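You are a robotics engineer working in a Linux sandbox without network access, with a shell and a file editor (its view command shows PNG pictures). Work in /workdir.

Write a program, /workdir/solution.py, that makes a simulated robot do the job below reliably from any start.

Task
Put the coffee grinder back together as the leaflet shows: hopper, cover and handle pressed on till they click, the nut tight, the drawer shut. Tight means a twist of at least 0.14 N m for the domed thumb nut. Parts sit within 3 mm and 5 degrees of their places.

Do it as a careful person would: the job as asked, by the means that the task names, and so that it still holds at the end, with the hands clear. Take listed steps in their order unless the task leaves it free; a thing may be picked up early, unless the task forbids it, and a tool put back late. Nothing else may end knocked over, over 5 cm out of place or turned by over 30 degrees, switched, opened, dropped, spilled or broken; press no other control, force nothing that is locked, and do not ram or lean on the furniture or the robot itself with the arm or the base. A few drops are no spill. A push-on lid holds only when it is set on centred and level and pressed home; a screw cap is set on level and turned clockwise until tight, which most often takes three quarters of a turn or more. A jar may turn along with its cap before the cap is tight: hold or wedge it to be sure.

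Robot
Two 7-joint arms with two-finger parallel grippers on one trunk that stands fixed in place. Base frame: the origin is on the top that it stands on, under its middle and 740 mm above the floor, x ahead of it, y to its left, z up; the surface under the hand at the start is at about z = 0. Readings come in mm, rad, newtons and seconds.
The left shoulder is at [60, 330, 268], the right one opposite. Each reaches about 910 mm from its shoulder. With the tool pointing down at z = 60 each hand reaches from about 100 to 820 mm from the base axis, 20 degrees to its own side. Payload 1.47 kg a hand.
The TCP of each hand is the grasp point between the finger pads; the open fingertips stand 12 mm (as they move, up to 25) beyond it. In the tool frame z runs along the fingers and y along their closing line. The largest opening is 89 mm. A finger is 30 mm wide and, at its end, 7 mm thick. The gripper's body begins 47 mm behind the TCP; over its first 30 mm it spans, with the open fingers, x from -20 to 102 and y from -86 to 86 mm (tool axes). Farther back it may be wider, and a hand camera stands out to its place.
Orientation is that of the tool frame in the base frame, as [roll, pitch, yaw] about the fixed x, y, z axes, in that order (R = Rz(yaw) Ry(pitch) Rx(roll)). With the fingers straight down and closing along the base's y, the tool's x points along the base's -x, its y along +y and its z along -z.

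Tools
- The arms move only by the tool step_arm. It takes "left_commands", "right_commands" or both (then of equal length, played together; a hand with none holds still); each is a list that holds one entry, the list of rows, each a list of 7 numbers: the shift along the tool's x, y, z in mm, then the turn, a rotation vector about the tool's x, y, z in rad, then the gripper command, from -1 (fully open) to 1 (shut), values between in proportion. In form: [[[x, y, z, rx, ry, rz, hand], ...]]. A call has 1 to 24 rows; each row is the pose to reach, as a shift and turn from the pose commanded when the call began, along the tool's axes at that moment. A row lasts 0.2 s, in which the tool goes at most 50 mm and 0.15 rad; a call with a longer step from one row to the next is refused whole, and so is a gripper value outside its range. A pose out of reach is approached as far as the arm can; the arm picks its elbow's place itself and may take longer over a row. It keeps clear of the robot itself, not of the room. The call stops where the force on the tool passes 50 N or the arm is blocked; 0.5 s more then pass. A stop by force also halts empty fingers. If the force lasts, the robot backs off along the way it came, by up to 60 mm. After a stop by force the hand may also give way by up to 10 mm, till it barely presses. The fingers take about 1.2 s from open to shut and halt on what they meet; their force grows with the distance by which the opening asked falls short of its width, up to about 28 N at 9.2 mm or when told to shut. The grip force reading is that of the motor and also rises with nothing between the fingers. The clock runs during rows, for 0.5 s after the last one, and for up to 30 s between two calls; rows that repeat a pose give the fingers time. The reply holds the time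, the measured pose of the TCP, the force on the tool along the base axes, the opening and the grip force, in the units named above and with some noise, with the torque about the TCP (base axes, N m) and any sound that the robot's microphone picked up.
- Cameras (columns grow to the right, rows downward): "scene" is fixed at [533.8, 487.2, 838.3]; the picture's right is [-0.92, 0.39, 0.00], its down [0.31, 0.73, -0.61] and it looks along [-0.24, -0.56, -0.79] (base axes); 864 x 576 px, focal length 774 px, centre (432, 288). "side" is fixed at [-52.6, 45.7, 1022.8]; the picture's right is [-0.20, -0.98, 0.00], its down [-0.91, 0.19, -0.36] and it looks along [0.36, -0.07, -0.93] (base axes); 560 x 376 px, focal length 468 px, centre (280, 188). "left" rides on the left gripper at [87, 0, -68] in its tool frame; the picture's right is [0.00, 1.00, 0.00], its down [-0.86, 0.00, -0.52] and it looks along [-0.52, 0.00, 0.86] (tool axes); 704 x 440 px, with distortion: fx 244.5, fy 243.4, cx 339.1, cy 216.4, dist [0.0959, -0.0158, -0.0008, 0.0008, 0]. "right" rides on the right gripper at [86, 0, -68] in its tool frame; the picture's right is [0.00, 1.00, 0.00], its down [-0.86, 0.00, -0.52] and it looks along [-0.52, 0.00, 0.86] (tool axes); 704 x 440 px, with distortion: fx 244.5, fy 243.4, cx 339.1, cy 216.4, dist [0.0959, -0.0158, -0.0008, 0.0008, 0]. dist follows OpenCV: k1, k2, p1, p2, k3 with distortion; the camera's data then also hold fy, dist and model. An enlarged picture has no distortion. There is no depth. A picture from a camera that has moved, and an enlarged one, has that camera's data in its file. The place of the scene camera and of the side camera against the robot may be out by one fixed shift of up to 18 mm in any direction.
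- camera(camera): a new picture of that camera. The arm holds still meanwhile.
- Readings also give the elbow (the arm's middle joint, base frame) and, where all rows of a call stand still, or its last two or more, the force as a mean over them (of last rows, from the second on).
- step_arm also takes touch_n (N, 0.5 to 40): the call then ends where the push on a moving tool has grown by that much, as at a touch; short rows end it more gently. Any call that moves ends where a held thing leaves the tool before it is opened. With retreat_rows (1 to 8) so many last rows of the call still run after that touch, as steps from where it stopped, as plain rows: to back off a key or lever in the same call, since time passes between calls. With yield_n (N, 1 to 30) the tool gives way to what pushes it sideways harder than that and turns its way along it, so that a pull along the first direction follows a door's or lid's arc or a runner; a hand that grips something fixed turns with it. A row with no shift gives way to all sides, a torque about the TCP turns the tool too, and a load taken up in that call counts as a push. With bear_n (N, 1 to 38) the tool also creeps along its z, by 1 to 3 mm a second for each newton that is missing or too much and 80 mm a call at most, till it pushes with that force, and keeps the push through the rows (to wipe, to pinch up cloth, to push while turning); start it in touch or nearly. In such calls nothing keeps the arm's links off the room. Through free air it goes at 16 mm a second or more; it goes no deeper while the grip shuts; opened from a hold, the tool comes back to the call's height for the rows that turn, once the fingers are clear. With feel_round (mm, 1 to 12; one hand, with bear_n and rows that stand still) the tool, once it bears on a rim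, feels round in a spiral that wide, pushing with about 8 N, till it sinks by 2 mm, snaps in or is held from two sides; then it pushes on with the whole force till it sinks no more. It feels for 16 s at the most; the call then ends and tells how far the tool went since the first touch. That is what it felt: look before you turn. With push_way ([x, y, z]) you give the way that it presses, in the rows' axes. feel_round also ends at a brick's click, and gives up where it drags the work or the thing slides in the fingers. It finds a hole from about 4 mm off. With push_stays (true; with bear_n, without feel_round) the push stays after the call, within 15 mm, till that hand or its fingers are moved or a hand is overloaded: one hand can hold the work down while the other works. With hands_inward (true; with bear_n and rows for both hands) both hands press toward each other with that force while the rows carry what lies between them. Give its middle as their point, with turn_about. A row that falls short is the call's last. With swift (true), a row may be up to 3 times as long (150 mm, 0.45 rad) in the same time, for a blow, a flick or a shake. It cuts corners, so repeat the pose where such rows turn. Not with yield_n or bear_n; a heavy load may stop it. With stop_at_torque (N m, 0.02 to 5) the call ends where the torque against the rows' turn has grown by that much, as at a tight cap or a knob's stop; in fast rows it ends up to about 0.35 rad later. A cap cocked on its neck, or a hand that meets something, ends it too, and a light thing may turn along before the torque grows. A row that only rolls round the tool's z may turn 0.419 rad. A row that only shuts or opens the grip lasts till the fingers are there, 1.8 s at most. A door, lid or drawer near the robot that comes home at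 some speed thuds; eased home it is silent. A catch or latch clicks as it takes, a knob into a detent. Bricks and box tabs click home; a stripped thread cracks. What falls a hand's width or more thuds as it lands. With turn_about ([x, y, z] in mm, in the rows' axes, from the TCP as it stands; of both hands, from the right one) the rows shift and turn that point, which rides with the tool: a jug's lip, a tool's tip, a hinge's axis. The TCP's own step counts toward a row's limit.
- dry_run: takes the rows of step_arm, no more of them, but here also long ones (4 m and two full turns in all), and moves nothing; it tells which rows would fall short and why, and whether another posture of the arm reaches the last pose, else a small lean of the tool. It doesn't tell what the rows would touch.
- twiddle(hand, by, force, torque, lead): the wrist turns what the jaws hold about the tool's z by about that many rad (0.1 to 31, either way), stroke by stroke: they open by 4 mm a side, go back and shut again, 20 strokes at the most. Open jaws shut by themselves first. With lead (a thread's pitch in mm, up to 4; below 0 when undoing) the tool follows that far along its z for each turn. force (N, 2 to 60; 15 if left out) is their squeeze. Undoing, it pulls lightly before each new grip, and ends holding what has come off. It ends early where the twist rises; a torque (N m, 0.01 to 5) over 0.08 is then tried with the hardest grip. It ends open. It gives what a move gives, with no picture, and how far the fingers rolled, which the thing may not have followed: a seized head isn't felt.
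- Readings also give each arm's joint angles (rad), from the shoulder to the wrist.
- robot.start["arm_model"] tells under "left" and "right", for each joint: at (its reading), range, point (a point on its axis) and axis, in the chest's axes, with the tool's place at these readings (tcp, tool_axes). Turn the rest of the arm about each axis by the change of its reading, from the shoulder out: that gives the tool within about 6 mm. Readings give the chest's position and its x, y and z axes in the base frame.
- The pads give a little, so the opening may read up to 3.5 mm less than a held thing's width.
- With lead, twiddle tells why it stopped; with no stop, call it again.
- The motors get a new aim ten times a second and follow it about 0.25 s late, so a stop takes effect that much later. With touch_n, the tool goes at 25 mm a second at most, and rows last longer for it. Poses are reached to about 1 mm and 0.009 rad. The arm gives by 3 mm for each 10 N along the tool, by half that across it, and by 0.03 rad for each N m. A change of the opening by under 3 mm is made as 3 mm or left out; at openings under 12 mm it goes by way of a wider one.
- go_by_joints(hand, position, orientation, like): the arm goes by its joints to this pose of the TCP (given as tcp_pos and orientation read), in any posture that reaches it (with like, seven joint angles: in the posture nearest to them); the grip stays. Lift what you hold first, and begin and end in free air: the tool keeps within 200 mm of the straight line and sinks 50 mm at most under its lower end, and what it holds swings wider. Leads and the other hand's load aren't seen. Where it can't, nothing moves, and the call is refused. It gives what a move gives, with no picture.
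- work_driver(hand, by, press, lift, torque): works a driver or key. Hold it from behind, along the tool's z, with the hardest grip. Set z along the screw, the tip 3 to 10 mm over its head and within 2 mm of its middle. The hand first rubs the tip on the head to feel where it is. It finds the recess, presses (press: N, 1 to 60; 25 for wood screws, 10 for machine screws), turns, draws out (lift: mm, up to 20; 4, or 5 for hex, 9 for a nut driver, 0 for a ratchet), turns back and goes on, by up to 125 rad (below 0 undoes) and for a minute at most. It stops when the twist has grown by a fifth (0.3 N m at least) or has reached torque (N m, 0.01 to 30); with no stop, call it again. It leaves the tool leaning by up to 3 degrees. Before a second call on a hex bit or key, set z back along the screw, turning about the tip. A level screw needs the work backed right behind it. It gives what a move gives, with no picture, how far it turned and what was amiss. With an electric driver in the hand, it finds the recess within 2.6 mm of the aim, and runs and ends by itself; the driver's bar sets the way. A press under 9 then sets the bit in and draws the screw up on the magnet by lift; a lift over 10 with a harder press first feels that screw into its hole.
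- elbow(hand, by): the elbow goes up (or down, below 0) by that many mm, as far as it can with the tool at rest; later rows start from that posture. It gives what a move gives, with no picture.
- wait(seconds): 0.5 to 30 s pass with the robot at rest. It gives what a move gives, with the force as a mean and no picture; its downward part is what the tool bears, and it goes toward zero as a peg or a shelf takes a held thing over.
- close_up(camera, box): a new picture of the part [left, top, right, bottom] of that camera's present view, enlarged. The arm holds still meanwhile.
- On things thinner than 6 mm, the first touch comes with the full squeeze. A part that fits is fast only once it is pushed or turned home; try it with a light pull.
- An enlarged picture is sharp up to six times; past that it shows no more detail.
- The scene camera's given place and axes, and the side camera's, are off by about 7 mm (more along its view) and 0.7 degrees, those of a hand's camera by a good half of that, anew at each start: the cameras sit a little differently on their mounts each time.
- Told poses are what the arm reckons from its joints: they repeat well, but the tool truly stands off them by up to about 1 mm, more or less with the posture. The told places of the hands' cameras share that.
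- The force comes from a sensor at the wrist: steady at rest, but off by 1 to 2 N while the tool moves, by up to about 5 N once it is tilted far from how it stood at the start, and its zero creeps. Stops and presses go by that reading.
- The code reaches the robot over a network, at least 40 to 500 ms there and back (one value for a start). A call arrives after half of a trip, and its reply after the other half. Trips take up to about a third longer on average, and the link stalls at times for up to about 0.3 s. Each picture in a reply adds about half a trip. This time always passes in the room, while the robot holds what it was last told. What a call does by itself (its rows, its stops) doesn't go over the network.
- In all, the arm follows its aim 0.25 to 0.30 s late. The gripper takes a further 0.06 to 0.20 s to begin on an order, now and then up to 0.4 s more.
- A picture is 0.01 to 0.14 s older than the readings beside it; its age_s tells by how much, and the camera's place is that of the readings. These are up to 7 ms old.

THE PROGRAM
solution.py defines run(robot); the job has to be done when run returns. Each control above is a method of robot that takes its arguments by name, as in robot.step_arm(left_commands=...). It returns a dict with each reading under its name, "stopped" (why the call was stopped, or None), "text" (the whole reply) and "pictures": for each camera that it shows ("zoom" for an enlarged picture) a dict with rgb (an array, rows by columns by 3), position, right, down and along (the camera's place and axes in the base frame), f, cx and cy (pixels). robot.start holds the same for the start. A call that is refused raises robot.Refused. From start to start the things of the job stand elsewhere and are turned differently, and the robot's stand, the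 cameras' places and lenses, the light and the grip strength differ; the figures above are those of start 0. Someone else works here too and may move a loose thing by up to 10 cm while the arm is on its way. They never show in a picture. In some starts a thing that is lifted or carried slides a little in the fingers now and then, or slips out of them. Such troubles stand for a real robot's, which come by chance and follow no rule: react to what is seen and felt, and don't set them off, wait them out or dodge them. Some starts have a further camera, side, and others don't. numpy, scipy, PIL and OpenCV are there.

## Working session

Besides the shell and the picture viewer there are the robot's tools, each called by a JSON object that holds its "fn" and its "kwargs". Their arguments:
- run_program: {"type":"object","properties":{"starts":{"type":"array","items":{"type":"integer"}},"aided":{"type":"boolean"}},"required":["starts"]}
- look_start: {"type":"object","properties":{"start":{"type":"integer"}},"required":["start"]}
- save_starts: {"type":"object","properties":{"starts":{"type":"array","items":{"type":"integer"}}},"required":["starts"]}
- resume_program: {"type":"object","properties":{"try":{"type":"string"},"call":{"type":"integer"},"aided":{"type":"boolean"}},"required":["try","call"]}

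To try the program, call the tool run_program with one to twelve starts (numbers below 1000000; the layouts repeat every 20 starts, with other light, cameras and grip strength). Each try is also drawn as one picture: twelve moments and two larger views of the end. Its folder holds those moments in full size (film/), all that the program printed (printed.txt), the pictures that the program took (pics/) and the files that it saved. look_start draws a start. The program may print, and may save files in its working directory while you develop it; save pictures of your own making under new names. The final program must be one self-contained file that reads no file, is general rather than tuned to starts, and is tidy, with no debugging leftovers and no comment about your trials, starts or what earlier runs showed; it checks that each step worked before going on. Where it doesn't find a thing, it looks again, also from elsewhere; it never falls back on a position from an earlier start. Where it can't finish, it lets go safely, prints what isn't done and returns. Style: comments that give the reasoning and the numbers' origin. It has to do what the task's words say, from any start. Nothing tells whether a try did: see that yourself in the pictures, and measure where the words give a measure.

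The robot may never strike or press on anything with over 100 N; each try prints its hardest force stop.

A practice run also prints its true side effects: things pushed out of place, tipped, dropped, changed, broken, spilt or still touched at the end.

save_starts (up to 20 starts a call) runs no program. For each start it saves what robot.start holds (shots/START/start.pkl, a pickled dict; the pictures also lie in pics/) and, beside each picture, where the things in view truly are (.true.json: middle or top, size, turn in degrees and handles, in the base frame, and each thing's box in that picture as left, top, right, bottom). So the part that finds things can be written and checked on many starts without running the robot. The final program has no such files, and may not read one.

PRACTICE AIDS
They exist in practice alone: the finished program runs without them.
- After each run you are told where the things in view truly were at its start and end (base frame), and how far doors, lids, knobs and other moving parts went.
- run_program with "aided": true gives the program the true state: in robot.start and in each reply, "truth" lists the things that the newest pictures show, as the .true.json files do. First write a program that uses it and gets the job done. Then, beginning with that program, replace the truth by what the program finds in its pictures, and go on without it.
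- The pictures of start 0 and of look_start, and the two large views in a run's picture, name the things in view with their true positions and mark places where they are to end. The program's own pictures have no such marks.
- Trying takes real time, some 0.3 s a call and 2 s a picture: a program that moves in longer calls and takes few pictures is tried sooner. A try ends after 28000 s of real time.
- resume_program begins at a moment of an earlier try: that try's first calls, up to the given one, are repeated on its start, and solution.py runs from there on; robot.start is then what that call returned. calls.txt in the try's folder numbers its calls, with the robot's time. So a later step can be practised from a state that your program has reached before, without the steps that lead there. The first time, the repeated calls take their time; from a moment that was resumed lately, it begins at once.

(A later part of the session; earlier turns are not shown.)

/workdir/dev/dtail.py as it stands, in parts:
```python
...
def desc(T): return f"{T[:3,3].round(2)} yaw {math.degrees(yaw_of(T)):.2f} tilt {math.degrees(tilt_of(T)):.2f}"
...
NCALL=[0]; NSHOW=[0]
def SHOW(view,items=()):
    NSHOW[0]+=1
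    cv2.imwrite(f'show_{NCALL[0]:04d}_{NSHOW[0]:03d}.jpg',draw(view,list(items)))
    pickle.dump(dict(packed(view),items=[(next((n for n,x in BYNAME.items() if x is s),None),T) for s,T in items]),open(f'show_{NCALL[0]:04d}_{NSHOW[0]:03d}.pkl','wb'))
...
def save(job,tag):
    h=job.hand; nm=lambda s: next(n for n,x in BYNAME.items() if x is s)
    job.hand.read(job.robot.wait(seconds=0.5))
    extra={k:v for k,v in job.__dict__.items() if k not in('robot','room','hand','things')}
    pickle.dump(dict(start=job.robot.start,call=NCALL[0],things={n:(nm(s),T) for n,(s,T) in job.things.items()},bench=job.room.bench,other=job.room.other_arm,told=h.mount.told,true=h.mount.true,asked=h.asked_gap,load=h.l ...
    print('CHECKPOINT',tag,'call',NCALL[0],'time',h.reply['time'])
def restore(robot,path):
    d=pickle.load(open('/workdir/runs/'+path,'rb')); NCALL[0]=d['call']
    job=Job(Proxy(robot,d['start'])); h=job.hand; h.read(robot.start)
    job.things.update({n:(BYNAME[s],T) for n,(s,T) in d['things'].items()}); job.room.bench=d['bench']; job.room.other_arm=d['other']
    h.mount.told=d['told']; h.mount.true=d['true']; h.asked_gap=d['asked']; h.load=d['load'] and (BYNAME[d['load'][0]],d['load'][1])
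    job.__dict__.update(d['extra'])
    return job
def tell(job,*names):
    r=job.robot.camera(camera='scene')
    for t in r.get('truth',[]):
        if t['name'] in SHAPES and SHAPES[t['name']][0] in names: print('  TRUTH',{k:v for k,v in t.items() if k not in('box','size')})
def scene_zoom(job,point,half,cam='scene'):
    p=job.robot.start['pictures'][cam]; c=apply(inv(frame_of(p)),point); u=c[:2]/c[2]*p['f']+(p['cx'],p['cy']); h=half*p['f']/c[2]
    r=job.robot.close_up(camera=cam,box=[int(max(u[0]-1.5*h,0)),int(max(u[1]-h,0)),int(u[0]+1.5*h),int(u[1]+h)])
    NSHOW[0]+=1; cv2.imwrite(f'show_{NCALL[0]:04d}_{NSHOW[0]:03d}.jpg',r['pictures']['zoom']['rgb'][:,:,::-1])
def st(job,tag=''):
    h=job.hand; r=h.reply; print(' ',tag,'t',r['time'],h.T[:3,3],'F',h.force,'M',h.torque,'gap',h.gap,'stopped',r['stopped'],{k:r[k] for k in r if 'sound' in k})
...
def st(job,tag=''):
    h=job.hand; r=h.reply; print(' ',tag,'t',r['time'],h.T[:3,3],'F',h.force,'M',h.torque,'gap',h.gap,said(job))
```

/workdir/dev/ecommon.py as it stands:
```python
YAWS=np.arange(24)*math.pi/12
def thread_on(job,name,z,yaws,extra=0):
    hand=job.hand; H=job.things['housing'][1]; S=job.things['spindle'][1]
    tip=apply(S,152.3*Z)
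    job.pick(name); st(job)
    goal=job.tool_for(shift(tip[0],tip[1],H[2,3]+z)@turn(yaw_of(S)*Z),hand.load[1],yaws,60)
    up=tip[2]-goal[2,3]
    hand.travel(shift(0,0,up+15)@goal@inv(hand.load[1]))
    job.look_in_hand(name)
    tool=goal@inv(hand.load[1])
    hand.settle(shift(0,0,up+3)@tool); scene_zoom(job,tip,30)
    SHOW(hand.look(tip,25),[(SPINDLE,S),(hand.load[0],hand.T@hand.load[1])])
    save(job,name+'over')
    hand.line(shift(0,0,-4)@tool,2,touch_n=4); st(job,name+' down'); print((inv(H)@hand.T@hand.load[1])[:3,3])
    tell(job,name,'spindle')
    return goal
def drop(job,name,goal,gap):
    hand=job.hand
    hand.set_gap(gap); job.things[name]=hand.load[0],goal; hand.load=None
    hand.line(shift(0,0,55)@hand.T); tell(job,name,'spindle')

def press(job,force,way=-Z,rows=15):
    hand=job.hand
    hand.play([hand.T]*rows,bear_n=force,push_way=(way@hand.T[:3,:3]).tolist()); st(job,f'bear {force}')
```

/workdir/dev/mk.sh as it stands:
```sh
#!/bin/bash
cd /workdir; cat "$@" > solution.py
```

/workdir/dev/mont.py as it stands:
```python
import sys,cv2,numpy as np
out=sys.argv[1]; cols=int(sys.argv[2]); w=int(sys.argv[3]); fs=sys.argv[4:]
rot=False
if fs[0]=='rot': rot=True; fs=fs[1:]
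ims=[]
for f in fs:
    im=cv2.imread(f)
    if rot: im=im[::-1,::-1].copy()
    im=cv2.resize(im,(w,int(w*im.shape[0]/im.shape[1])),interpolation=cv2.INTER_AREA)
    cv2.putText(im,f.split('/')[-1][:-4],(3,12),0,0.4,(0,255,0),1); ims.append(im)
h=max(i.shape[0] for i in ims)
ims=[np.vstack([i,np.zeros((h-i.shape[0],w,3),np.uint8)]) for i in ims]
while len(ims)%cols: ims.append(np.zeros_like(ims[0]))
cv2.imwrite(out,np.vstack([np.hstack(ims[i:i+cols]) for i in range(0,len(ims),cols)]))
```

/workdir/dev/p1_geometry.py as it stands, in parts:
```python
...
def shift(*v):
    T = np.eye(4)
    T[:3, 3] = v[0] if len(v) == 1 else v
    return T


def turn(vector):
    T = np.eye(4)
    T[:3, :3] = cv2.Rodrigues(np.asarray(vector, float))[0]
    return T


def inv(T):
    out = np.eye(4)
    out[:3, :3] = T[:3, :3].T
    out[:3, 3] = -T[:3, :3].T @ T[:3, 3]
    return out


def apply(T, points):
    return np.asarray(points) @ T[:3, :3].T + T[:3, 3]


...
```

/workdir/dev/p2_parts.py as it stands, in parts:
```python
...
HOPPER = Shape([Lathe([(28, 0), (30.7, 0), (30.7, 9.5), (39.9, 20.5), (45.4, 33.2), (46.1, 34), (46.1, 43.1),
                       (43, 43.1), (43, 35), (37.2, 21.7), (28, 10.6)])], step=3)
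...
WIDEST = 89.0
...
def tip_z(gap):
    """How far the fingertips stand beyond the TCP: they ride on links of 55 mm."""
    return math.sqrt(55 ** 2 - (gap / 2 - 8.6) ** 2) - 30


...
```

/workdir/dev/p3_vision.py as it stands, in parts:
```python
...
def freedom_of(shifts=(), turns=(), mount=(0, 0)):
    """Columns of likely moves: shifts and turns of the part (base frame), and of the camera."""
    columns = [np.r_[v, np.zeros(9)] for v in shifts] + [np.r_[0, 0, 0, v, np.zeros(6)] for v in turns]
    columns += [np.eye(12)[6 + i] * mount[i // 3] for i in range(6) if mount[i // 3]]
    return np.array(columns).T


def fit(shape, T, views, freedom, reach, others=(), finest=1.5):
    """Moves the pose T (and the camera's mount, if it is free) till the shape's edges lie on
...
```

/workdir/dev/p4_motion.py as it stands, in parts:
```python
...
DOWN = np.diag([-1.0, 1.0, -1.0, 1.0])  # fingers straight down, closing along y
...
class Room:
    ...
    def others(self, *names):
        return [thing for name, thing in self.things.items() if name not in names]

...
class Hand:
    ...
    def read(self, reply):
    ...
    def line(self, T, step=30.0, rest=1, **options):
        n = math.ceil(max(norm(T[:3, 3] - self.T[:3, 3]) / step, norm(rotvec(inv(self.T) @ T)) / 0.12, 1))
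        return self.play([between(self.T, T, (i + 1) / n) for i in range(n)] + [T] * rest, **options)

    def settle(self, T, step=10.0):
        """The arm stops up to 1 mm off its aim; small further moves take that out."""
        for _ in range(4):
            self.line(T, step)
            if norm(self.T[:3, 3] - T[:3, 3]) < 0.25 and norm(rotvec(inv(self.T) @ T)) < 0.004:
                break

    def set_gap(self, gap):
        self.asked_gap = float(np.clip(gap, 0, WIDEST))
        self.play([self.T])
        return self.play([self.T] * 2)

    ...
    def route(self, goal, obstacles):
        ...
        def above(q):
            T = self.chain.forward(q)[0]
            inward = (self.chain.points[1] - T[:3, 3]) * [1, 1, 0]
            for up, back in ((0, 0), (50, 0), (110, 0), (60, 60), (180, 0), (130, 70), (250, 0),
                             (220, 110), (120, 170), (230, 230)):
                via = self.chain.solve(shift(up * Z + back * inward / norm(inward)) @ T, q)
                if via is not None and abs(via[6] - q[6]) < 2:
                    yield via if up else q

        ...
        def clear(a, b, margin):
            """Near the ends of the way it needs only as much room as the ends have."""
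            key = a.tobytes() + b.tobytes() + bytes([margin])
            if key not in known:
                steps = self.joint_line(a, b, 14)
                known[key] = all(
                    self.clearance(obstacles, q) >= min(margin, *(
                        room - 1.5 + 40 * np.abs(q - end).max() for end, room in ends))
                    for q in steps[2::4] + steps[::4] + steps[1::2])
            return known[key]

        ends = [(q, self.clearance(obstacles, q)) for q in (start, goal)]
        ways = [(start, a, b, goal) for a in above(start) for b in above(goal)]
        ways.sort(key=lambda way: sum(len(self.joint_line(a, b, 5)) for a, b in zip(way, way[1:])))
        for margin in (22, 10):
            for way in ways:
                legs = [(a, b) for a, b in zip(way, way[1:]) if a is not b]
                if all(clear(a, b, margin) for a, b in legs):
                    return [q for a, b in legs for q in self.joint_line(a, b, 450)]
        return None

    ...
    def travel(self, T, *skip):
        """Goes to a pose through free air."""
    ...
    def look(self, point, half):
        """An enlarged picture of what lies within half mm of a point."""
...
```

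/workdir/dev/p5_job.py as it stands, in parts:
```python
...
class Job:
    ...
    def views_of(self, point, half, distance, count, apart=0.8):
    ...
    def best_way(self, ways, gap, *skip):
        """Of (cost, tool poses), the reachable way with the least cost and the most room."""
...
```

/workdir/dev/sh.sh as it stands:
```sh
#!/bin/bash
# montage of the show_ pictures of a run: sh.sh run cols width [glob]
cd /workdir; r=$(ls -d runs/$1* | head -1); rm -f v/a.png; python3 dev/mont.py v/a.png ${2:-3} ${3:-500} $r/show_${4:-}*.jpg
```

{"fn": "resume_program", "kwargs": {"try": "014_start6", "call": 195, "aided": true}}

```text
start 6: the program crashed; ended at 271 s after 20 calls; force stops 0; side effects: box grinder hopper is still touched; picture: runs/018_start6/film.png
truly, at the start (base frame, mm): grounds drawer middle [256.0, -319.0, 29.0], turned 98.0 degrees; burr ring middle [173.0, 72.0, 26.0], turned 12.0 degrees; burr spindle middle [425.0, -230.0, 86.0], turned -90.0 degrees; knurled collar middle [425.0, -300.0, 20.0], turned -90.0 degrees; fibre washer middle [365.0, -300.0, 20.0], turned -90.0 degrees; grinder crank middle [397.0, -364.0, 12.0], turned -169.0 degrees; bean hopper middle [425.0, 26.0, 32.0], turned 165.0 degrees; hopper cover middle [293.0, 65.0, 29.0], turned -90.0 degrees; domed thumb nut middle [370.0, -230.0, 20.0], turned -90.0 degrees; crank handle middle [236.0, 163.0, 17.0], turned 17.0 degrees; grinder housing middle [370.0, -105.0, 58.0], turned -90.0 degrees; blue hand towel middle [158.0, -537.0, 585.0], its own corners [[285.0, -536.0, 433.0], [48.0, -529.0, 444.0], [23.0, -540.0, 456.0], [293.0, -547.0, 461.0]], 6% lying open; coffee grinder leaflet middle [586.0, -257.0, 133.0], turned -91.0 degrees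; coffee grinder work board middle [315.0, -105.0, 21.0], turned -90.0 degrees
truly, at the end (base frame, mm): grounds drawer middle [353.0, -105.0, 39.0], turned -90.0 degrees; burr ring middle [371.0, -106.0, 99.0], turned 5.0 degrees; burr spindle middle [374.0, -111.0, 139.0], turned -86.0 degrees; knurled collar middle [425.0, -300.0, 20.0], turned -90.0 degrees; fibre washer middle [365.0, -300.0, 20.0], turned -90.0 degrees; grinder crank middle [397.0, -364.0, 12.0], turned -169.0 degrees; bean hopper middle [371.0, -105.0, 127.0], turned -71.0 degrees; hopper cover middle [293.0, 65.0, 29.0], turned -90.0 degrees; domed thumb nut middle [370.0, -230.0, 20.0], turned -90.0 degrees; crank handle middle [236.0, 163.0, 17.0], turned 17.0 degrees; grinder housing middle [371.0, -105.0, 58.0], turned -90.0 degrees; coffee grinder work board middle [315.0, -105.0, 21.0], turned -90.0 degrees; coffee grinder leaflet middle [586.0, -257.0, 133.0], turned -91.0 degrees; blue hand towel middle [158.0, -537.0, 585.0], its own corners [[285.0, -536.0, 433.0], [48.0, -529.0, 444.0], [23.0, -540.0, 456.0], [293.0, -547.0, 461.0]], 6% lying open
[[   0.741   -0.256   -0.62   369.   ]
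 [  -0.196   -0.967    0.165 -103.4  ]
 [  -0.642   -0.001   -0.767  169.8  ]
 [   0.       0.       0.       1.   ]]
  in t 249.1 [ 369.  -103.5  161.4] F [-1.1 -0.2  2.6] M [ 0.02 -0.15 -0.05] gap 63.6 
  spread t 251.5 [ 369.1 -103.6  160.6] F [-1.   0.2 -0.3] M [-0.04 -0.17  0.01] gap 89.6 
0.0
  TRUTH {'name': 'bean hopper', 'centre': [374.0, -106.0, 133.0], 'yaw': -68.0, 'tilt': 5, 'foot_top_z': [106.0, 160.0]}
  bear 8 t 254.5 [ 368.6 -104.6  156.4] F [-2.8  1.9  9.3] M [ 0.05 -0.17  0.  ] gap 90.4 
  bear 14 t 257.1 [ 368.7 -104.6  156.3] F [-3.6  1.9 13. ] M [ 0.06 -0.21  0.  ] gap 90.4 
  bear 20 t 259.8 [ 369.1 -105.1  156.1] F [-3.6  3.4 19.8] M [ 0.08 -0.24  0.02] gap 90.4 
  bear 28 t 262.4 [ 370.  -105.9  155.5] F [-3.8  3.6 26.9] M [ 0.14 -0.36  0.03] gap 90.4 
  bear 36 t 265.0 [ 370.5 -107.3  155. ] F [-4.4  4.4 35.4] M [ 0.24 -0.41  0.1 ] gap 91.3 
  TRUTH {'name': 'bean hopper', 'centre': [373.0, -106.0, 129.0], 'yaw': -70.0, 'tilt': 4, 'foot_top_z': [103.0, 154.0]}
  eased t 266.4 [ 370.5 -107.3  155. ] F [-4.6  4.5 35.2] M [ 0.22 -0.43  0.11] gap 91.3 
  shut t 269.3 [ 374.4 -105.5  160. ] F [ 0.4  7.4 44.2] M [ 0.67 -0.08  0.11] gap 64.4 
Traceback (most recent call last):
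  File "solution.py", line 1100, in run
    hand.line(shift(0,0,10)@tool); hand.line(hand.T@shift(0,0,-40)); tell(job,'hopper','spindle')
    ~~~~~~~~~^^^^^^^^^^^^^^^^^^^^
  File "solution.py", line 690, in line
    return self.play([between(self.T, T, (i + 1) / n) for i in range(n)] + [T] * rest, **options)
           ~~~~~~~~~^^^^^^^^^^^^^^^^^^^^^^^^^^^^^^^^^^^^^^^^^^^^^^^^^^^^^^^^^^^^^^^^^^^^^^^^^^^^^
  File "solution.py", line 684, in play
    raise Trouble(reply["stopped"])
<run_path>.Trouble: stopped in row 2 (left hand): the held thing left the tool; the commanded pose is now the measured one
```

```bash
cd /workdir; dev/sh.sh 018 2 600; cat runs/018_start6/printed.txt | head -8
```

```text
[[   0.741   -0.256   -0.62   369.   ]
 [  -0.196   -0.967    0.165 -103.4  ]
 [  -0.642   -0.001   -0.767  169.8  ]
 [   0.       0.       0.       1.   ]]
  in t 249.1 [ 369.  -103.5  161.4] F [-1.1 -0.2  2.6] M [ 0.02 -0.15 -0.05] gap 63.6 
  spread t 251.5 [ 369.1 -103.6  160.6] F [-1.   0.2 -0.3] M [-0.04 -0.17  0.01] gap 89.6 
0.0
  TRUTH {'name': 'bean hopper', 'centre': [374.0, -106.0, 133.0], 'yaw': -68.0, 'tilt': 5, 'foot_top_z': [106.0, 160.0]}
```

View /workdir/v/a.png

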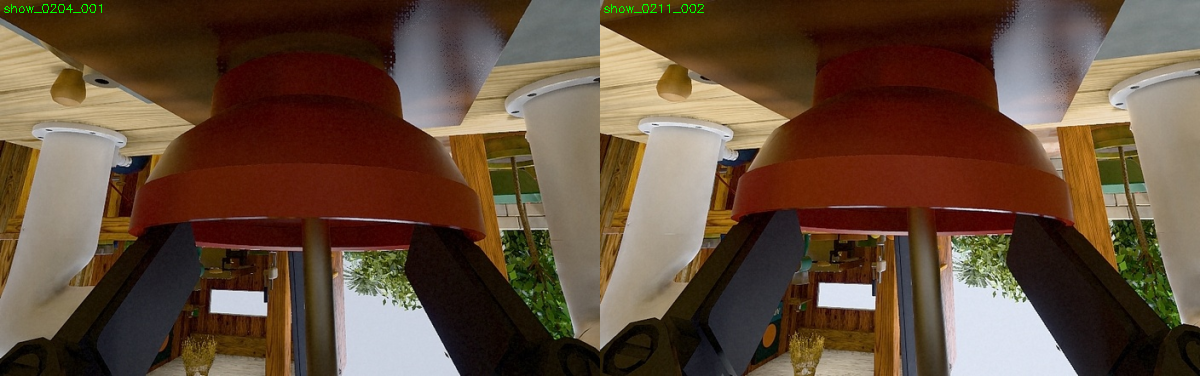

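```bash
cd /workdir; cat > dev/e12.py <<'E'
def run(robot):
    job=restore(robot,'012_start6/ck_hopperset.pkl'); hand=job.hand
    H=job.things['housing'][1]; NCALL[0]=195; hand.read(job.robot.wait(seconds=0.5)); hand.asked_gap=82; tool=shift(0,0,-5)@hand.T
    hand.line(shift(0,0,10)@tool@shift(0,0,-60))
    P=H@shift(0,0,95+44.4); gap=74
    hand.set_gap(gap)
    far,tool=job.best_way([(0,[shift(0,0,30)@T@shift(12,0,0),T]) for T in [P@turn(yaw*Z)@DOWN@shift(27,0,-tip_z(gap)) for yaw in YAWS]],gap,'hopper','spindle')
    hand.travel(far); hand.settle(shift(0,0,6)@tool)
    hand.line(shift(0,0,-6)@tool,1.5,touch_n=3); st(job,'touch'); print(tool[:3,3])
    scene_zoom(job,apply(H,(0,0,165)),70)
    for f in (8,12,16,20,25,30,36):
        press(job,f,rows=8)
        if 'heard' in hand.reply: break
    tell(job,'hopper','spindle'); SHOW(hand.look(apply(H,(0,0,130)),60)); scene_zoom(job,apply(H,(0,0,165)),70,'side')
    grip=float(np.clip(1 - 2 * hand.asked_gap / WIDEST, -1, 1))
    hand.read(job.robot.step_arm(left_commands=[[[0,0,-k*8,0,0,0,grip] for k in range(1,6)]])); st(job,'up')
    hand.line(far); tell(job,'hopper','spindle')
    job.things['hopper']=HOPPER,H@shift(0,0,95)
    save(job,'hopper')
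E
dev/mk.sh dev/p[1-5]_*.py dev/dtail.py dev/ecommon.py dev/e12.py
```

```text
(no output)
```

{"fn": "resume_program", "kwargs": {"try": "014_start6", "call": 195, "aided": true}}

```text
start 6: the program crashed; ended at 246 s after 4 calls; force stops 0; side effects: none; picture: runs/019_start6/film.png
truly, at the start (base frame, mm): grounds drawer middle [256.0, -319.0, 29.0], turned 98.0 degrees; burr ring middle [173.0, 72.0, 26.0], turned 12.0 degrees; burr spindle middle [425.0, -230.0, 86.0], turned -90.0 degrees; knurled collar middle [425.0, -300.0, 20.0], turned -90.0 degrees; fibre washer middle [365.0, -300.0, 20.0], turned -90.0 degrees; grinder crank middle [397.0, -364.0, 12.0], turned -169.0 degrees; bean hopper middle [425.0, 26.0, 32.0], turned 165.0 degrees; hopper cover middle [293.0, 65.0, 29.0], turned -90.0 degrees; domed thumb nut middle [370.0, -230.0, 20.0], turned -90.0 degrees; crank handle middle [236.0, 163.0, 17.0], turned 17.0 degrees; grinder housing middle [370.0, -105.0, 58.0], turned -90.0 degrees; blue hand towel middle [158.0, -537.0, 585.0], its own corners [[285.0, -536.0, 433.0], [48.0, -529.0, 444.0], [23.0, -540.0, 456.0], [293.0, -547.0, 461.0]], 6% lying open; coffee grinder leaflet middle [586.0, -257.0, 133.0], turned -91.0 degrees; coffee grinder work board middle [315.0, -105.0, 21.0], turned -90.0 degrees
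truly, at the end (base frame, mm): grounds drawer middle [354.0, -105.0, 39.0], turned -90.0 degrees; burr ring middle [371.0, -106.0, 99.0], turned 4.0 degrees; burr spindle middle [370.0, -105.0, 139.0], turned -87.0 degrees; knurled collar middle [425.0, -300.0, 20.0], turned -90.0 degrees; fibre washer middle [365.0, -300.0, 20.0], turned -90.0 degrees; grinder crank middle [397.0, -364.0, 12.0], turned -169.0 degrees; bean hopper middle [371.0, -105.0, 128.0], turned -68.0 degrees; hopper cover middle [293.0, 65.0, 29.0], turned -90.0 degrees; domed thumb nut middle [370.0, -230.0, 20.0], turned -90.0 degrees; crank handle middle [236.0, 163.0, 17.0], turned 17.0 degrees; grinder housing middle [371.0, -105.0, 58.0], turned -90.0 degrees; coffee grinder work board middle [315.0, -105.0, 21.0], turned -90.0 degrees; coffee grinder leaflet middle [586.0, -257.0, 133.0], turned -91.0 degrees; blue hand towel middle [158.0, -537.0, 585.0], its own corners [[285.0, -536.0, 433.0], [48.0, -529.0, 444.0], [23.0, -540.0, 456.0], [293.0, -547.0, 461.0]], 6% lying open
22 ways
Traceback (most recent call last):
  File "solution.py", line 1092, in run
    hand.travel(far); hand.settle(shift(0,0,6)@tool)
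    ~~~~~~~~~~~^^^^^
  File "solution.py", line 778, in travel
    raise Trouble("no free way for the arm")
<run_path>.Trouble: no free way for the arm
```

```bash
cd /workdir; dev/sh.sh 019 3 520; cat runs/019_start6/printed.txt | head -8
```

```text
22 ways
Traceback (most recent call last):
  File "solution.py", line 1092, in run
    hand.travel(far); hand.settle(shift(0,0,6)@tool)[ WARN:0@0.008] global loadsave.cpp:275 findDecoder imread_('runs/019_start6/show_*.jpg'): can't open/read file: check file path/integrity
Traceback (most recent call last):
  File "/workdir/dev/mont.py", line 9, in <module>
    im=cv2.resize(im,(w,int(w*im.shape[0]/im.shape[1])),interpolation=cv2.INTER_AREA)
                              ^^^^^^^^
AttributeError: 'NoneType' object has no attribute 'shape'
```

View /workdir/v/a.png

```text
The path /workdir/v/a.png does not exist. Please provide a valid path.
```

```bash
cd /workdir; sed -i 's/for margin in (22, 10):/for margin in (22, 10, 3):/; s/room - 1.5 + 40 \* np.abs/room - 1.5 + 25 * np.abs/' dev/p4_motion.py; sed -i 's/    hand.travel(far); hand.settle/    print(hand.q,hand.chain.solve(far),hand.clearance(job.room.obstacles(),hand.q),hand.clearance(job.room.obstacles(),hand.chain.solve(far))); hand.travel(far); hand.settle/' dev/e12.py; dev/mk.sh dev/p[1-5]_*.py dev/dtail.py dev/ecommon.py dev/e12.py
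```

```text
(no output)
```

{"fn": "resume_program", "kwargs": {"try": "014_start6", "call": 195, "aided": true}}

```text
start 6: the program crashed; ended at 246 s after 4 calls; force stops 0; side effects: none; picture: runs/020_start6/film.png
truly, at the start (base frame, mm): grounds drawer middle [256.0, -319.0, 29.0], turned 98.0 degrees; burr ring middle [173.0, 72.0, 26.0], turned 12.0 degrees; burr spindle middle [425.0, -230.0, 86.0], turned -90.0 degrees; knurled collar middle [425.0, -300.0, 20.0], turned -90.0 degrees; fibre washer middle [365.0, -300.0, 20.0], turned -90.0 degrees; grinder crank middle [397.0, -364.0, 12.0], turned -169.0 degrees; bean hopper middle [425.0, 26.0, 32.0], turned 165.0 degrees; hopper cover middle [293.0, 65.0, 29.0], turned -90.0 degrees; domed thumb nut middle [370.0, -230.0, 20.0], turned -90.0 degrees; crank handle middle [236.0, 163.0, 17.0], turned 17.0 degrees; grinder housing middle [370.0, -105.0, 58.0], turned -90.0 degrees; blue hand towel middle [158.0, -537.0, 585.0], its own corners [[285.0, -536.0, 433.0], [48.0, -529.0, 444.0], [23.0, -540.0, 456.0], [293.0, -547.0, 461.0]], 6% lying open; coffee grinder leaflet middle [586.0, -257.0, 133.0], turned -91.0 degrees; coffee grinder work board middle [315.0, -105.0, 21.0], turned -90.0 degrees
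truly, at the end (base frame, mm): grounds drawer middle [354.0, -105.0, 39.0], turned -90.0 degrees; burr ring middle [371.0, -106.0, 99.0], turned 4.0 degrees; burr spindle middle [370.0, -105.0, 139.0], turned -87.0 degrees; knurled collar middle [425.0, -300.0, 20.0], turned -90.0 degrees; fibre washer middle [365.0, -300.0, 20.0], turned -90.0 degrees; grinder crank middle [397.0, -364.0, 12.0], turned -169.0 degrees; bean hopper middle [371.0, -105.0, 128.0], turned -68.0 degrees; hopper cover middle [293.0, 65.0, 29.0], turned -90.0 degrees; domed thumb nut middle [370.0, -230.0, 20.0], turned -90.0 degrees; crank handle middle [236.0, 163.0, 17.0], turned 17.0 degrees; grinder housing middle [371.0, -105.0, 58.0], turned -90.0 degrees; coffee grinder work board middle [315.0, -105.0, 21.0], turned -90.0 degrees; coffee grinder leaflet middle [586.0, -257.0, 133.0], turned -91.0 degrees; blue hand towel middle [158.0, -537.0, 585.0], its own corners [[285.0, -536.0, 433.0], [48.0, -529.0, 444.0], [23.0, -540.0, 456.0], [293.0, -547.0, 461.0]], 6% lying open
22 ways
[0.7   1.141 0.246 0.367 0.199 2.22  0.688] [ 0.829  0.371  0.15   1.649 -0.06   1.125 -0.046] 30 28.34912413633948
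Traceback (most recent call last):
  File "solution.py", line 1092, in run
    print(hand.q,hand.chain.solve(far),hand.clearance(job.room.obstacles(),hand.q),hand.clearance(job.room.obstacles(),hand.chain.solve(far))); hand.travel(far); hand.settle(shift(0,0,6)@tool)
                                                                                                                                                ~~~~~~~~~~~^^^^^
  File "solution.py", line 778, in travel
    raise Trouble("no free way for the arm")
<run_path>.Trouble: no free way for the arm
```

```bash
cd /workdir; dev/sh.sh 020 3 520 2>/dev/null; cat runs/020_start6/printed.txt | head -8
```

```text
22 ways
[0.7   1.141 0.246 0.367 0.199 2.22  0.688] [ 0.829  0.371  0.15   1.649 -0.06   1.125 -0.046] 30 28.34912413633948
Traceback (most recent call last):
  File "solution.py", line 1092, in run
```

View /workdir/v/a.png

```text
The path /workdir/v/a.png does not exist. Please provide a valid path.
```

```bash
cd /workdir; python3 - <<'E'
s=open('/workdir/dev/p4_motion.py').read()
s=s.replace('''            for up, back in ((0, 0), (50, 0),''','''            yield q
            for up, back in ((50, 0),''').replace("yield via if up else q","yield via")
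open('/workdir/dev/p4_motion.py','w').write(s)
E
dev/mk.sh dev/p[1-5]_*.py dev/dtail.py dev/ecommon.py dev/e12.py
```

```text
(no output)
```

{"fn": "resume_program", "kwargs": {"try": "014_start6", "call": 195, "aided": true}}

```text
start 6: the program ran to its end; ended at 277 s after 26 calls; force stops 0; side effects: box grinder hopper is still touched; picture: runs/021_start6/film.png
truly, at the start (base frame, mm): grounds drawer middle [256.0, -319.0, 29.0], turned 98.0 degrees; burr ring middle [173.0, 72.0, 26.0], turned 12.0 degrees; burr spindle middle [425.0, -230.0, 86.0], turned -90.0 degrees; knurled collar middle [425.0, -300.0, 20.0], turned -90.0 degrees; fibre washer middle [365.0, -300.0, 20.0], turned -90.0 degrees; grinder crank middle [397.0, -364.0, 12.0], turned -169.0 degrees; bean hopper middle [425.0, 26.0, 32.0], turned 165.0 degrees; hopper cover middle [293.0, 65.0, 29.0], turned -90.0 degrees; domed thumb nut middle [370.0, -230.0, 20.0], turned -90.0 degrees; crank handle middle [236.0, 163.0, 17.0], turned 17.0 degrees; grinder housing middle [370.0, -105.0, 58.0], turned -90.0 degrees; blue hand towel middle [158.0, -537.0, 585.0], its own corners [[285.0, -536.0, 433.0], [48.0, -529.0, 444.0], [23.0, -540.0, 456.0], [293.0, -547.0, 461.0]], 6% lying open; coffee grinder leaflet middle [586.0, -257.0, 133.0], turned -91.0 degrees; coffee grinder work board middle [315.0, -105.0, 21.0], turned -90.0 degrees
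truly, at the end (base frame, mm): grounds drawer middle [354.0, -105.0, 39.0], turned -90.0 degrees; burr ring middle [370.0, -105.0, 99.0], turned 7.0 degrees; burr spindle middle [370.0, -105.0, 139.0], turned -87.0 degrees; knurled collar middle [425.0, -300.0, 20.0], turned -90.0 degrees; fibre washer middle [365.0, -300.0, 20.0], turned -90.0 degrees; grinder crank middle [397.0, -364.0, 12.0], turned -169.0 degrees; bean hopper middle [383.0, -124.0, 191.0], turned -73.0 degrees; hopper cover middle [293.0, 65.0, 29.0], turned -90.0 degrees; domed thumb nut middle [370.0, -230.0, 20.0], turned -90.0 degrees; crank handle middle [236.0, 163.0, 17.0], turned 17.0 degrees; grinder housing middle [371.0, -105.0, 58.0], turned -90.0 degrees; coffee grinder work board middle [315.0, -105.0, 21.0], turned -90.0 degrees; coffee grinder leaflet middle [586.0, -257.0, 133.0], turned -91.0 degrees; blue hand towel middle [158.0, -537.0, 585.0], its own corners [[285.0, -536.0, 433.0], [48.0, -529.0, 444.0], [23.0, -540.0, 456.0], [293.0, -547.0, 461.0]], 6% lying open
22 ways
[0.707 1.141 0.215 0.365 0.225 2.224 0.679] [ 0.829  0.371  0.15   1.649 -0.06   1.125 -0.046] 30 28.34912413633948
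  touch t 256.4 [ 384.4 -127.6  167.1] F [-0.4  0.4  0.7] M [-0.02 -0.09  0.01] gap 73.6 stopped in row 8 (left hand): TOUCH
[ 384.472 -127.497  167.61 ]
  bear 8 t 258.9 [ 384.9 -128.   166.4] F [-0.9  1.7  7.4] M [ 0.05 -0.03  0.01] gap 74.4 
  bear 12 t 261.6 [ 386.1 -129.1  165.9] F [-0.7  1.8 12.7] M [ 0.09 -0.11 -0.02] gap 72.4 
  bear 16 t 263.9 [ 386.1 -129.2  165.6] F [-1.1  2.3 16.5] M [ 0.15 -0.11 -0.03] gap 73.2 
  bear 20 t 266.1 [ 386.4 -130.1  164.2] F [-2.9  5.3 23.8] M [0.2  0.02 0.  ] gap 76.8 
  bear 25 t 269.1 [ 386.3 -131.1  164.7] F [-3.9  5.  28.2] M [ 0.2  -0.03  0.02] gap 75.1 
  bear 30 t 271.9 [ 384.4 -128.9  142.6] F [-2.1  3.  11. ] M [0.   0.03 0.01] gap 75.1 
  bear 36 t 272.5 [ 384.9 -128.9  142.1] F [-0.5  0.3  0.5] M [-0.02 -0.09  0.01] gap 72.0 stopped in row 1 (left hand): the held thing left the tool; the commanded pose is now the measured one
  TRUTH {'name': 'burr spindle', 'centre': [370.0, -105.0, 139.0], 'yaw': -87.0, 'tilt': 0, 'foot_top_z': [63.0, 215.0]}
  TRUTH {'name': 'bean hopper', 'centre': [376.0, -114.0, 138.0], 'yaw': -74.0, 'tilt': 26, 'foot_top_z': [94.0, 181.0]}
  up t 274.6 [ 384.6 -129.1  181. ] F [-0.3  0.1 -0.8] M [-0.02 -0.07  0.01] gap 73.6 
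  TRUTH {'name': 'burr spindle', 'centre': [370.0, -105.0, 139.0], 'yaw': -87.0, 'tilt': 0, 'foot_top_z': [63.0, 215.0]}
  TRUTH {'name': 'bean hopper', 'centre': [383.0, -124.0, 190.0], 'yaw': -73.0, 'tilt': 23, 'foot_top_z': [149.0, 232.0]}
CHECKPOINT hopper call 221 time 276.9
```

```bash
cd /workdir; dev/sh.sh 021 3 520 2>/dev/null; cat runs/021_start6/printed.txt | head -6
```

```text
22 ways
[0.707 1.141 0.215 0.365 0.225 2.224 0.679] [ 0.829  0.371  0.15   1.649 -0.06   1.125 -0.046] 30 28.34912413633948
  touch t 256.4 [ 384.4 -127.6  167.1] F [-0.4  0.4  0.7] M [-0.02 -0.09  0.01] gap 73.6 stopped in row 8 (left hand): TOUCH
[ 384.472 -127.497  167.61 ]
  bear 8 t 258.9 [ 384.9 -128.   166.4] F [-0.9  1.7  7.4] M [ 0.05 -0.03  0.01] gap 74.4 
  bear 12 t 261.6 [ 386.1 -129.1  165.9] F [-0.7  1.8 12.7] M [ 0.09 -0.11 -0.02] gap 72.4 
```

View /workdir/v/a.png

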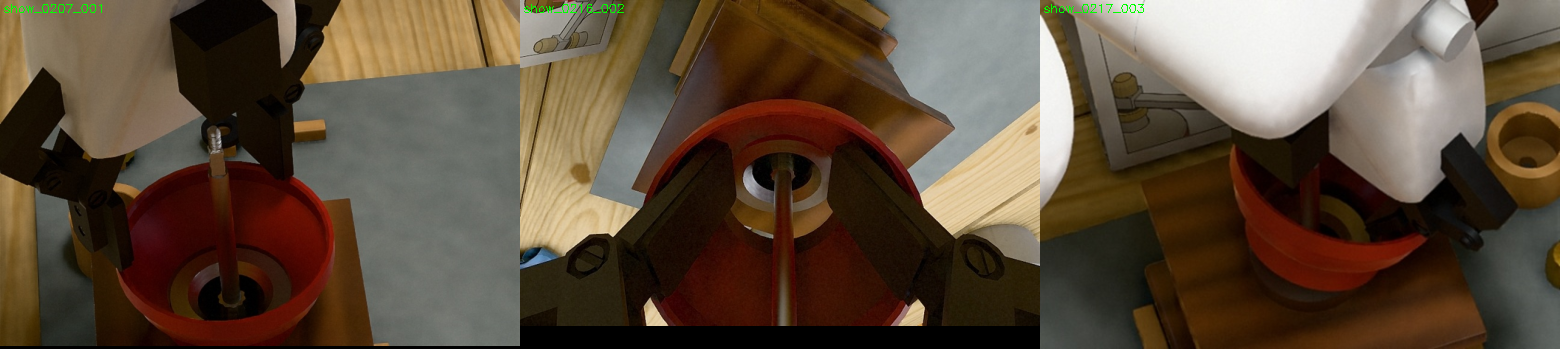

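```bash
cd /workdir; cat > dev/e12.py <<'E'
def run(robot):
    job=restore(robot,'012_start6/ck_hopperset.pkl'); hand=job.hand
    H=job.things['housing'][1]; NCALL[0]=195; hand.read(job.robot.wait(seconds=0.5)); hand.asked_gap=82; tool=shift(0,0,-5)@hand.T
    hand.line(shift(0,0,10)@tool@shift(0,0,-50))
    P=H@shift(0,0,95+44.4); gap=82
    vs=job.views_of(apply(H,(0,0,125)),55,190,2)
    T,s=fit(HOPPER,H@shift(0,0,96.3),vs,freedom_of([X,Y,Z],[0.01*X,0.01*Y]),4,job.room.others('hopper')); print(desc(inv(H)@T),s)
    P[:2,3]=T[:2,3]
    far,tool=job.best_way([(0,[shift(0,0,30)@T,T]) for T in [P@turn(yaw*Z)@DOWN@shift(0,0,-tip_z(gap)) for yaw in (1.2,1.2+math.pi)]],gap,'hopper','spindle')
    hand.travel(far); hand.settle(shift(0,0,10)@tool)
    scene_zoom(job,apply(H,(0,0,185)),60); scene_zoom(job,apply(H,(0,0,185)),60,'side')
    hand.line(shift(0,0,-6)@tool,1.5,touch_n=2); st(job,'touch'); print(tool[:3,3])
    scene_zoom(job,apply(H,(0,0,185)),60);  scene_zoom(job,apply(H,(0,0,185)),60,'side')
    SHOW(hand.look(apply(H,(0,0,190)),60))
    tell(job,'hopper','spindle')
    save(job,'touched')
E
dev/mk.sh dev/p[1-5]_*.py dev/dtail.py dev/ecommon.py dev/e12.py
```

```text
(no output)
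```

{"fn": "resume_program", "kwargs": {"try": "014_start6", "call": 195, "aided": true}}

```text
start 6: the program ran to its end; ended at 261 s after 20 calls; force stops 0; side effects: box grinder spindle is still touched; picture: runs/022_start6/film.png
truly, at the start (base frame, mm): grounds drawer middle [256.0, -319.0, 29.0], turned 98.0 degrees; burr ring middle [173.0, 72.0, 26.0], turned 12.0 degrees; burr spindle middle [425.0, -230.0, 86.0], turned -90.0 degrees; knurled collar middle [425.0, -300.0, 20.0], turned -90.0 degrees; fibre washer middle [365.0, -300.0, 20.0], turned -90.0 degrees; grinder crank middle [397.0, -364.0, 12.0], turned -169.0 degrees; bean hopper middle [425.0, 26.0, 32.0], turned 165.0 degrees; hopper cover middle [293.0, 65.0, 29.0], turned -90.0 degrees; domed thumb nut middle [370.0, -230.0, 20.0], turned -90.0 degrees; crank handle middle [236.0, 163.0, 17.0], turned 17.0 degrees; grinder housing middle [370.0, -105.0, 58.0], turned -90.0 degrees; blue hand towel middle [158.0, -537.0, 585.0], its own corners [[285.0, -536.0, 433.0], [48.0, -529.0, 444.0], [23.0, -540.0, 456.0], [293.0, -547.0, 461.0]], 6% lying open; coffee grinder leaflet middle [586.0, -257.0, 133.0], turned -91.0 degrees; coffee grinder work board middle [315.0, -105.0, 21.0], turned -90.0 degrees
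truly, at the end (base frame, mm): grounds drawer middle [354.0, -105.0, 39.0], turned -90.0 degrees; burr ring middle [371.0, -106.0, 99.0], turned 4.0 degrees; burr spindle middle [370.0, -105.0, 139.0], turned -87.0 degrees; knurled collar middle [425.0, -300.0, 20.0], turned -90.0 degrees; fibre washer middle [365.0, -300.0, 20.0], turned -90.0 degrees; grinder crank middle [397.0, -364.0, 12.0], turned -169.0 degrees; bean hopper middle [371.0, -105.0, 128.0], turned -68.0 degrees; hopper cover middle [293.0, 65.0, 29.0], turned -90.0 degrees; domed thumb nut middle [370.0, -230.0, 20.0], turned -90.0 degrees; crank handle middle [236.0, 163.0, 17.0], turned 17.0 degrees; grinder housing middle [371.0, -105.0, 58.0], turned -90.0 degrees; coffee grinder work board middle [315.0, -105.0, 21.0], turned -90.0 degrees; coffee grinder leaflet middle [586.0, -257.0, 133.0], turned -91.0 degrees; blue hand towel middle [158.0, -537.0, 585.0], its own corners [[285.0, -536.0, 433.0], [48.0, -529.0, 444.0], [23.0, -540.0, 456.0], [293.0, -547.0, 461.0]], 6% lying open
[ 1.02 -0.03 95.61] yaw 0.00 tilt 0.99 0.2646737007111144
2 ways
  touch t 259.4 [ 372.1 -104.4  168.6] F [-0.1  0.1  0.3] M [-0.02 -0.02  0.01] gap 81.6 stopped in row 7 (left hand): TOUCH
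[ 371.847 -104.219  164.953]
  TRUTH {'name': 'burr spindle', 'centre': [370.0, -105.0, 139.0], 'yaw': -87.0, 'tilt': 0, 'foot_top_z': [63.0, 215.0]}
  TRUTH {'name': 'bean hopper', 'centre': [371.0, -105.0, 128.0], 'yaw': -68.0, 'tilt': 0, 'foot_top_z': [106.0, 149.0]}
CHECKPOINT touched call 215 time 261.1
```

```bash
cd /workdir; dev/sh.sh 022 3 520 2>/dev/null
```

```text
(no output)
```

View /workdir/v/a.png

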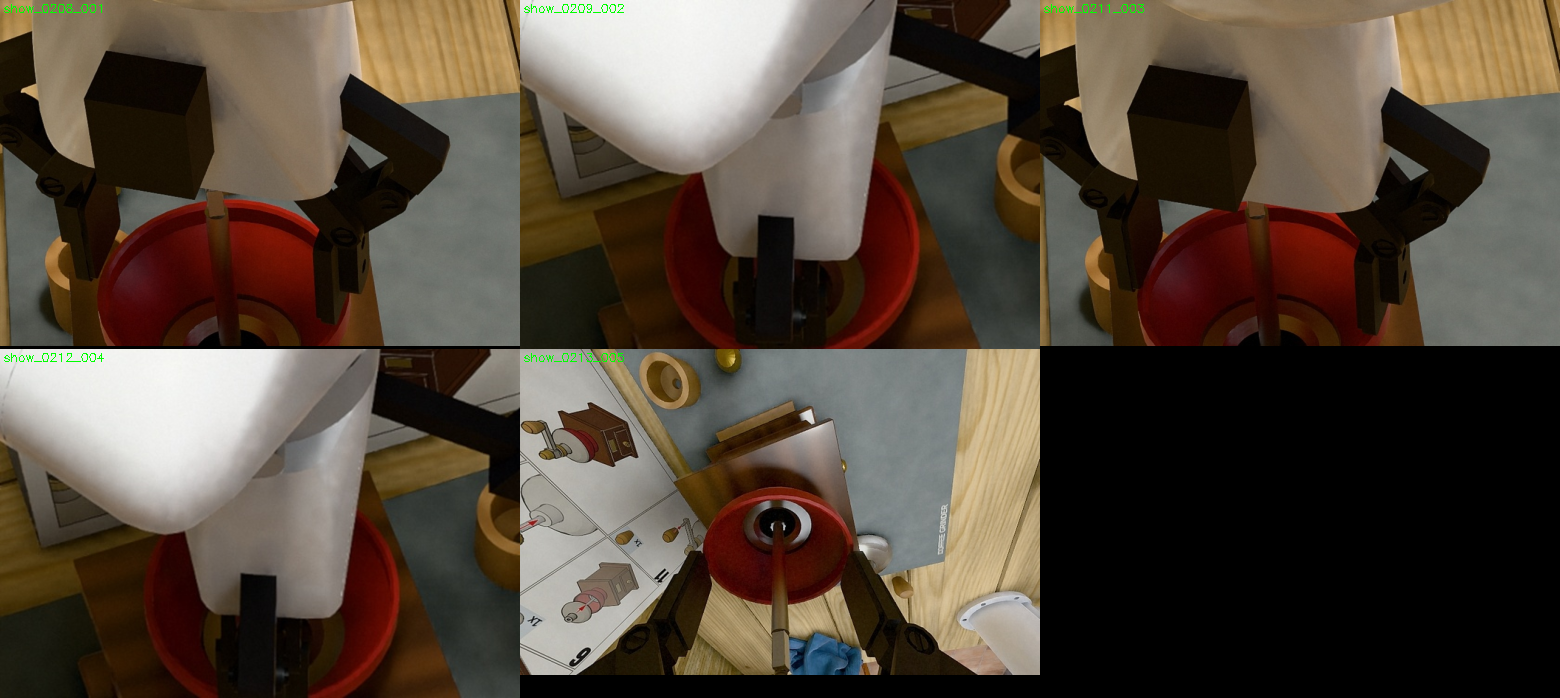

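```bash
cd /workdir; cat > dev/e12.py <<'E'
def run(robot):
    job=restore(robot,'012_start6/ck_hopperset.pkl'); hand=job.hand
    H=job.things['housing'][1]; NCALL[0]=195; hand.read(job.robot.wait(seconds=0.5)); hand.asked_gap=82; tool=shift(0,0,-5)@hand.T
    hand.line(shift(0,0,10)@tool@shift(0,0,-50))
    P=H@shift(0,0,95+44.4); gap=84
    hand.set_gap(60); hand.set_gap(gap)
    far,tool=job.best_way([(0,[shift(0,0,10)@T@shift(0,0,-30),T]) for T in [P@turn(yaw*Z)@DOWN@turn(0.62*Y)@shift(15,0,-tip_z(gap)) for yaw in YAWS]],gap,'hopper')
    hand.travel(far); hand.settle(shift(0,0,6)@tool)
    v=hand.look(apply(H,(0,0,125)),55)
    T,s=fit(HOPPER,H@shift(0,0,96.3),[v],freedom_of([X,Y,0.3*Z],[0.005*X,0.005*Y]),4,job.room.others('hopper')); print(desc(inv(H)@T),s); SHOW(v,[(HOPPER,T)])
    tool=shift(np.r_[(apply(T,43*Z)-P[:3,3])[:2],0])@tool
    hand.settle(shift(0,0,3)@tool)
    hand.line(shift(0,0,-6)@tool,1.5,touch_n=2); st(job,'touch'); print(tool[:3,3])
    SHOW(hand.look(apply(H,(0,0,135)),60))
    for f in (8,11,14,17,20,24,28,32,36):
        press(job,f,rows=8)
        if hand.T[2,3]<tool[2,3]-8: break
    tell(job,'hopper','spindle')
    SHOW(hand.look(apply(H,(0,0,135)),60))
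E
dev/mk.sh dev/p[1-5]_*.py dev/dtail.py dev/ecommon.py dev/e12.py
```

```text
(no output)
```

{"fn": "resume_program", "kwargs": {"try": "014_start6", "call": 195, "aided": true}}

```text
start 6: the program ran to its end; ended at 281 s after 27 calls; force stops 0; side effects: box grinder spindle is still touched; box grinder hopper is still touched; picture: runs/023_start6/film.png
truly, at the start (base frame, mm): grounds drawer middle [256.0, -319.0, 29.0], turned 98.0 degrees; burr ring middle [173.0, 72.0, 26.0], turned 12.0 degrees; burr spindle middle [425.0, -230.0, 86.0], turned -90.0 degrees; knurled collar middle [425.0, -300.0, 20.0], turned -90.0 degrees; fibre washer middle [365.0, -300.0, 20.0], turned -90.0 degrees; grinder crank middle [397.0, -364.0, 12.0], turned -169.0 degrees; bean hopper middle [425.0, 26.0, 32.0], turned 165.0 degrees; hopper cover middle [293.0, 65.0, 29.0], turned -90.0 degrees; domed thumb nut middle [370.0, -230.0, 20.0], turned -90.0 degrees; crank handle middle [236.0, 163.0, 17.0], turned 17.0 degrees; grinder housing middle [370.0, -105.0, 58.0], turned -90.0 degrees; blue hand towel middle [158.0, -537.0, 585.0], its own corners [[285.0, -536.0, 433.0], [48.0, -529.0, 444.0], [23.0, -540.0, 456.0], [293.0, -547.0, 461.0]], 6% lying open; coffee grinder leaflet middle [586.0, -257.0, 133.0], turned -91.0 degrees; coffee grinder work board middle [315.0, -105.0, 21.0], turned -90.0 degrees
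truly, at the end (base frame, mm): grounds drawer middle [354.0, -105.0, 39.0], turned -90.0 degrees; burr ring middle [371.0, -106.0, 99.0], turned 4.0 degrees; burr spindle middle [372.0, -106.0, 139.0], turned -87.0 degrees; knurled collar middle [425.0, -300.0, 20.0], turned -90.0 degrees; fibre washer middle [365.0, -300.0, 20.0], turned -90.0 degrees; grinder crank middle [397.0, -364.0, 12.0], turned -169.0 degrees; bean hopper middle [371.0, -105.0, 127.0], turned -68.0 degrees; hopper cover middle [293.0, 65.0, 29.0], turned -90.0 degrees; domed thumb nut middle [370.0, -230.0, 20.0], turned -90.0 degrees; crank handle middle [236.0, 163.0, 17.0], turned 17.0 degrees; grinder housing middle [371.0, -105.0, 57.0], turned -90.0 degrees; coffee grinder work board middle [315.0, -105.0, 21.0], turned -90.0 degrees; coffee grinder leaflet middle [586.0, -257.0, 133.0], turned -91.0 degrees; blue hand towel middle [158.0, -537.0, 585.0], its own corners [[285.0, -536.0, 433.0], [48.0, -529.0, 444.0], [23.0, -540.0, 456.0], [293.0, -547.0, 461.0]], 6% lying open
19 ways
[ 0.2   0.01 95.31] yaw -0.00 tilt 0.35 0.2923586320527051
  touch t 266.5 [ 366.8 -102.3  169.6] F [-0.4 -0.2  0.2] M [ 0.02 -0.08 -0.02] gap 83.6 stopped in row 5 (left hand): TOUCH
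[ 367.356 -102.344  170.373]
  bear 8 t 268.9 [ 367.1 -103.3  169. ] F [-2.1  2.7  8.1] M [ 0.07 -0.14 -0.01] gap 84.4 
  bear 11 t 271.1 [ 367.  -103.6  168.7] F [-3.2  4.  11.8] M [ 0.1  -0.15  0.  ] gap 84.8 
  bear 14 t 273.4 [ 367.7 -104.7  168.9] F [-2.4  2.  15.6] M [-0.07 -0.13 -0.01] gap 82.0 
  bear 17 t 275.6 [ 367.5 -105.1  168.6] F [-2.4  2.3 16.5] M [-0.06 -0.14  0.01] gap 82.4 
  bear 20 t 277.9 [ 365.4 -108.3  166.8] F [-0.9  1.5  1.8] M [-0.11 -0.12  0.  ] gap 81.2 heard: snap | stopped in row 8 (left hand): the held thing left the tool; the commanded pose is now the measured one
  bear 24 t 280.2 [ 367.8 -110.9  161. ] F [-0.3  0.  24.3] M [ 0.03 -0.29  0.  ] gap 84.8 
  TRUTH {'name': 'burr spindle', 'centre': [372.0, -106.0, 139.0], 'yaw': -87.0, 'tilt': 1, 'foot_top_z': [62.0, 215.0]}
  TRUTH {'name': 'bean hopper', 'centre': [371.0, -105.0, 127.0], 'yaw': -68.0, 'tilt': 0, 'foot_top_z': [105.0, 148.0]}
```

```bash
cd /workdir; dev/sh.sh 023 3 520 2>/dev/null
```

```text
(no output)
```

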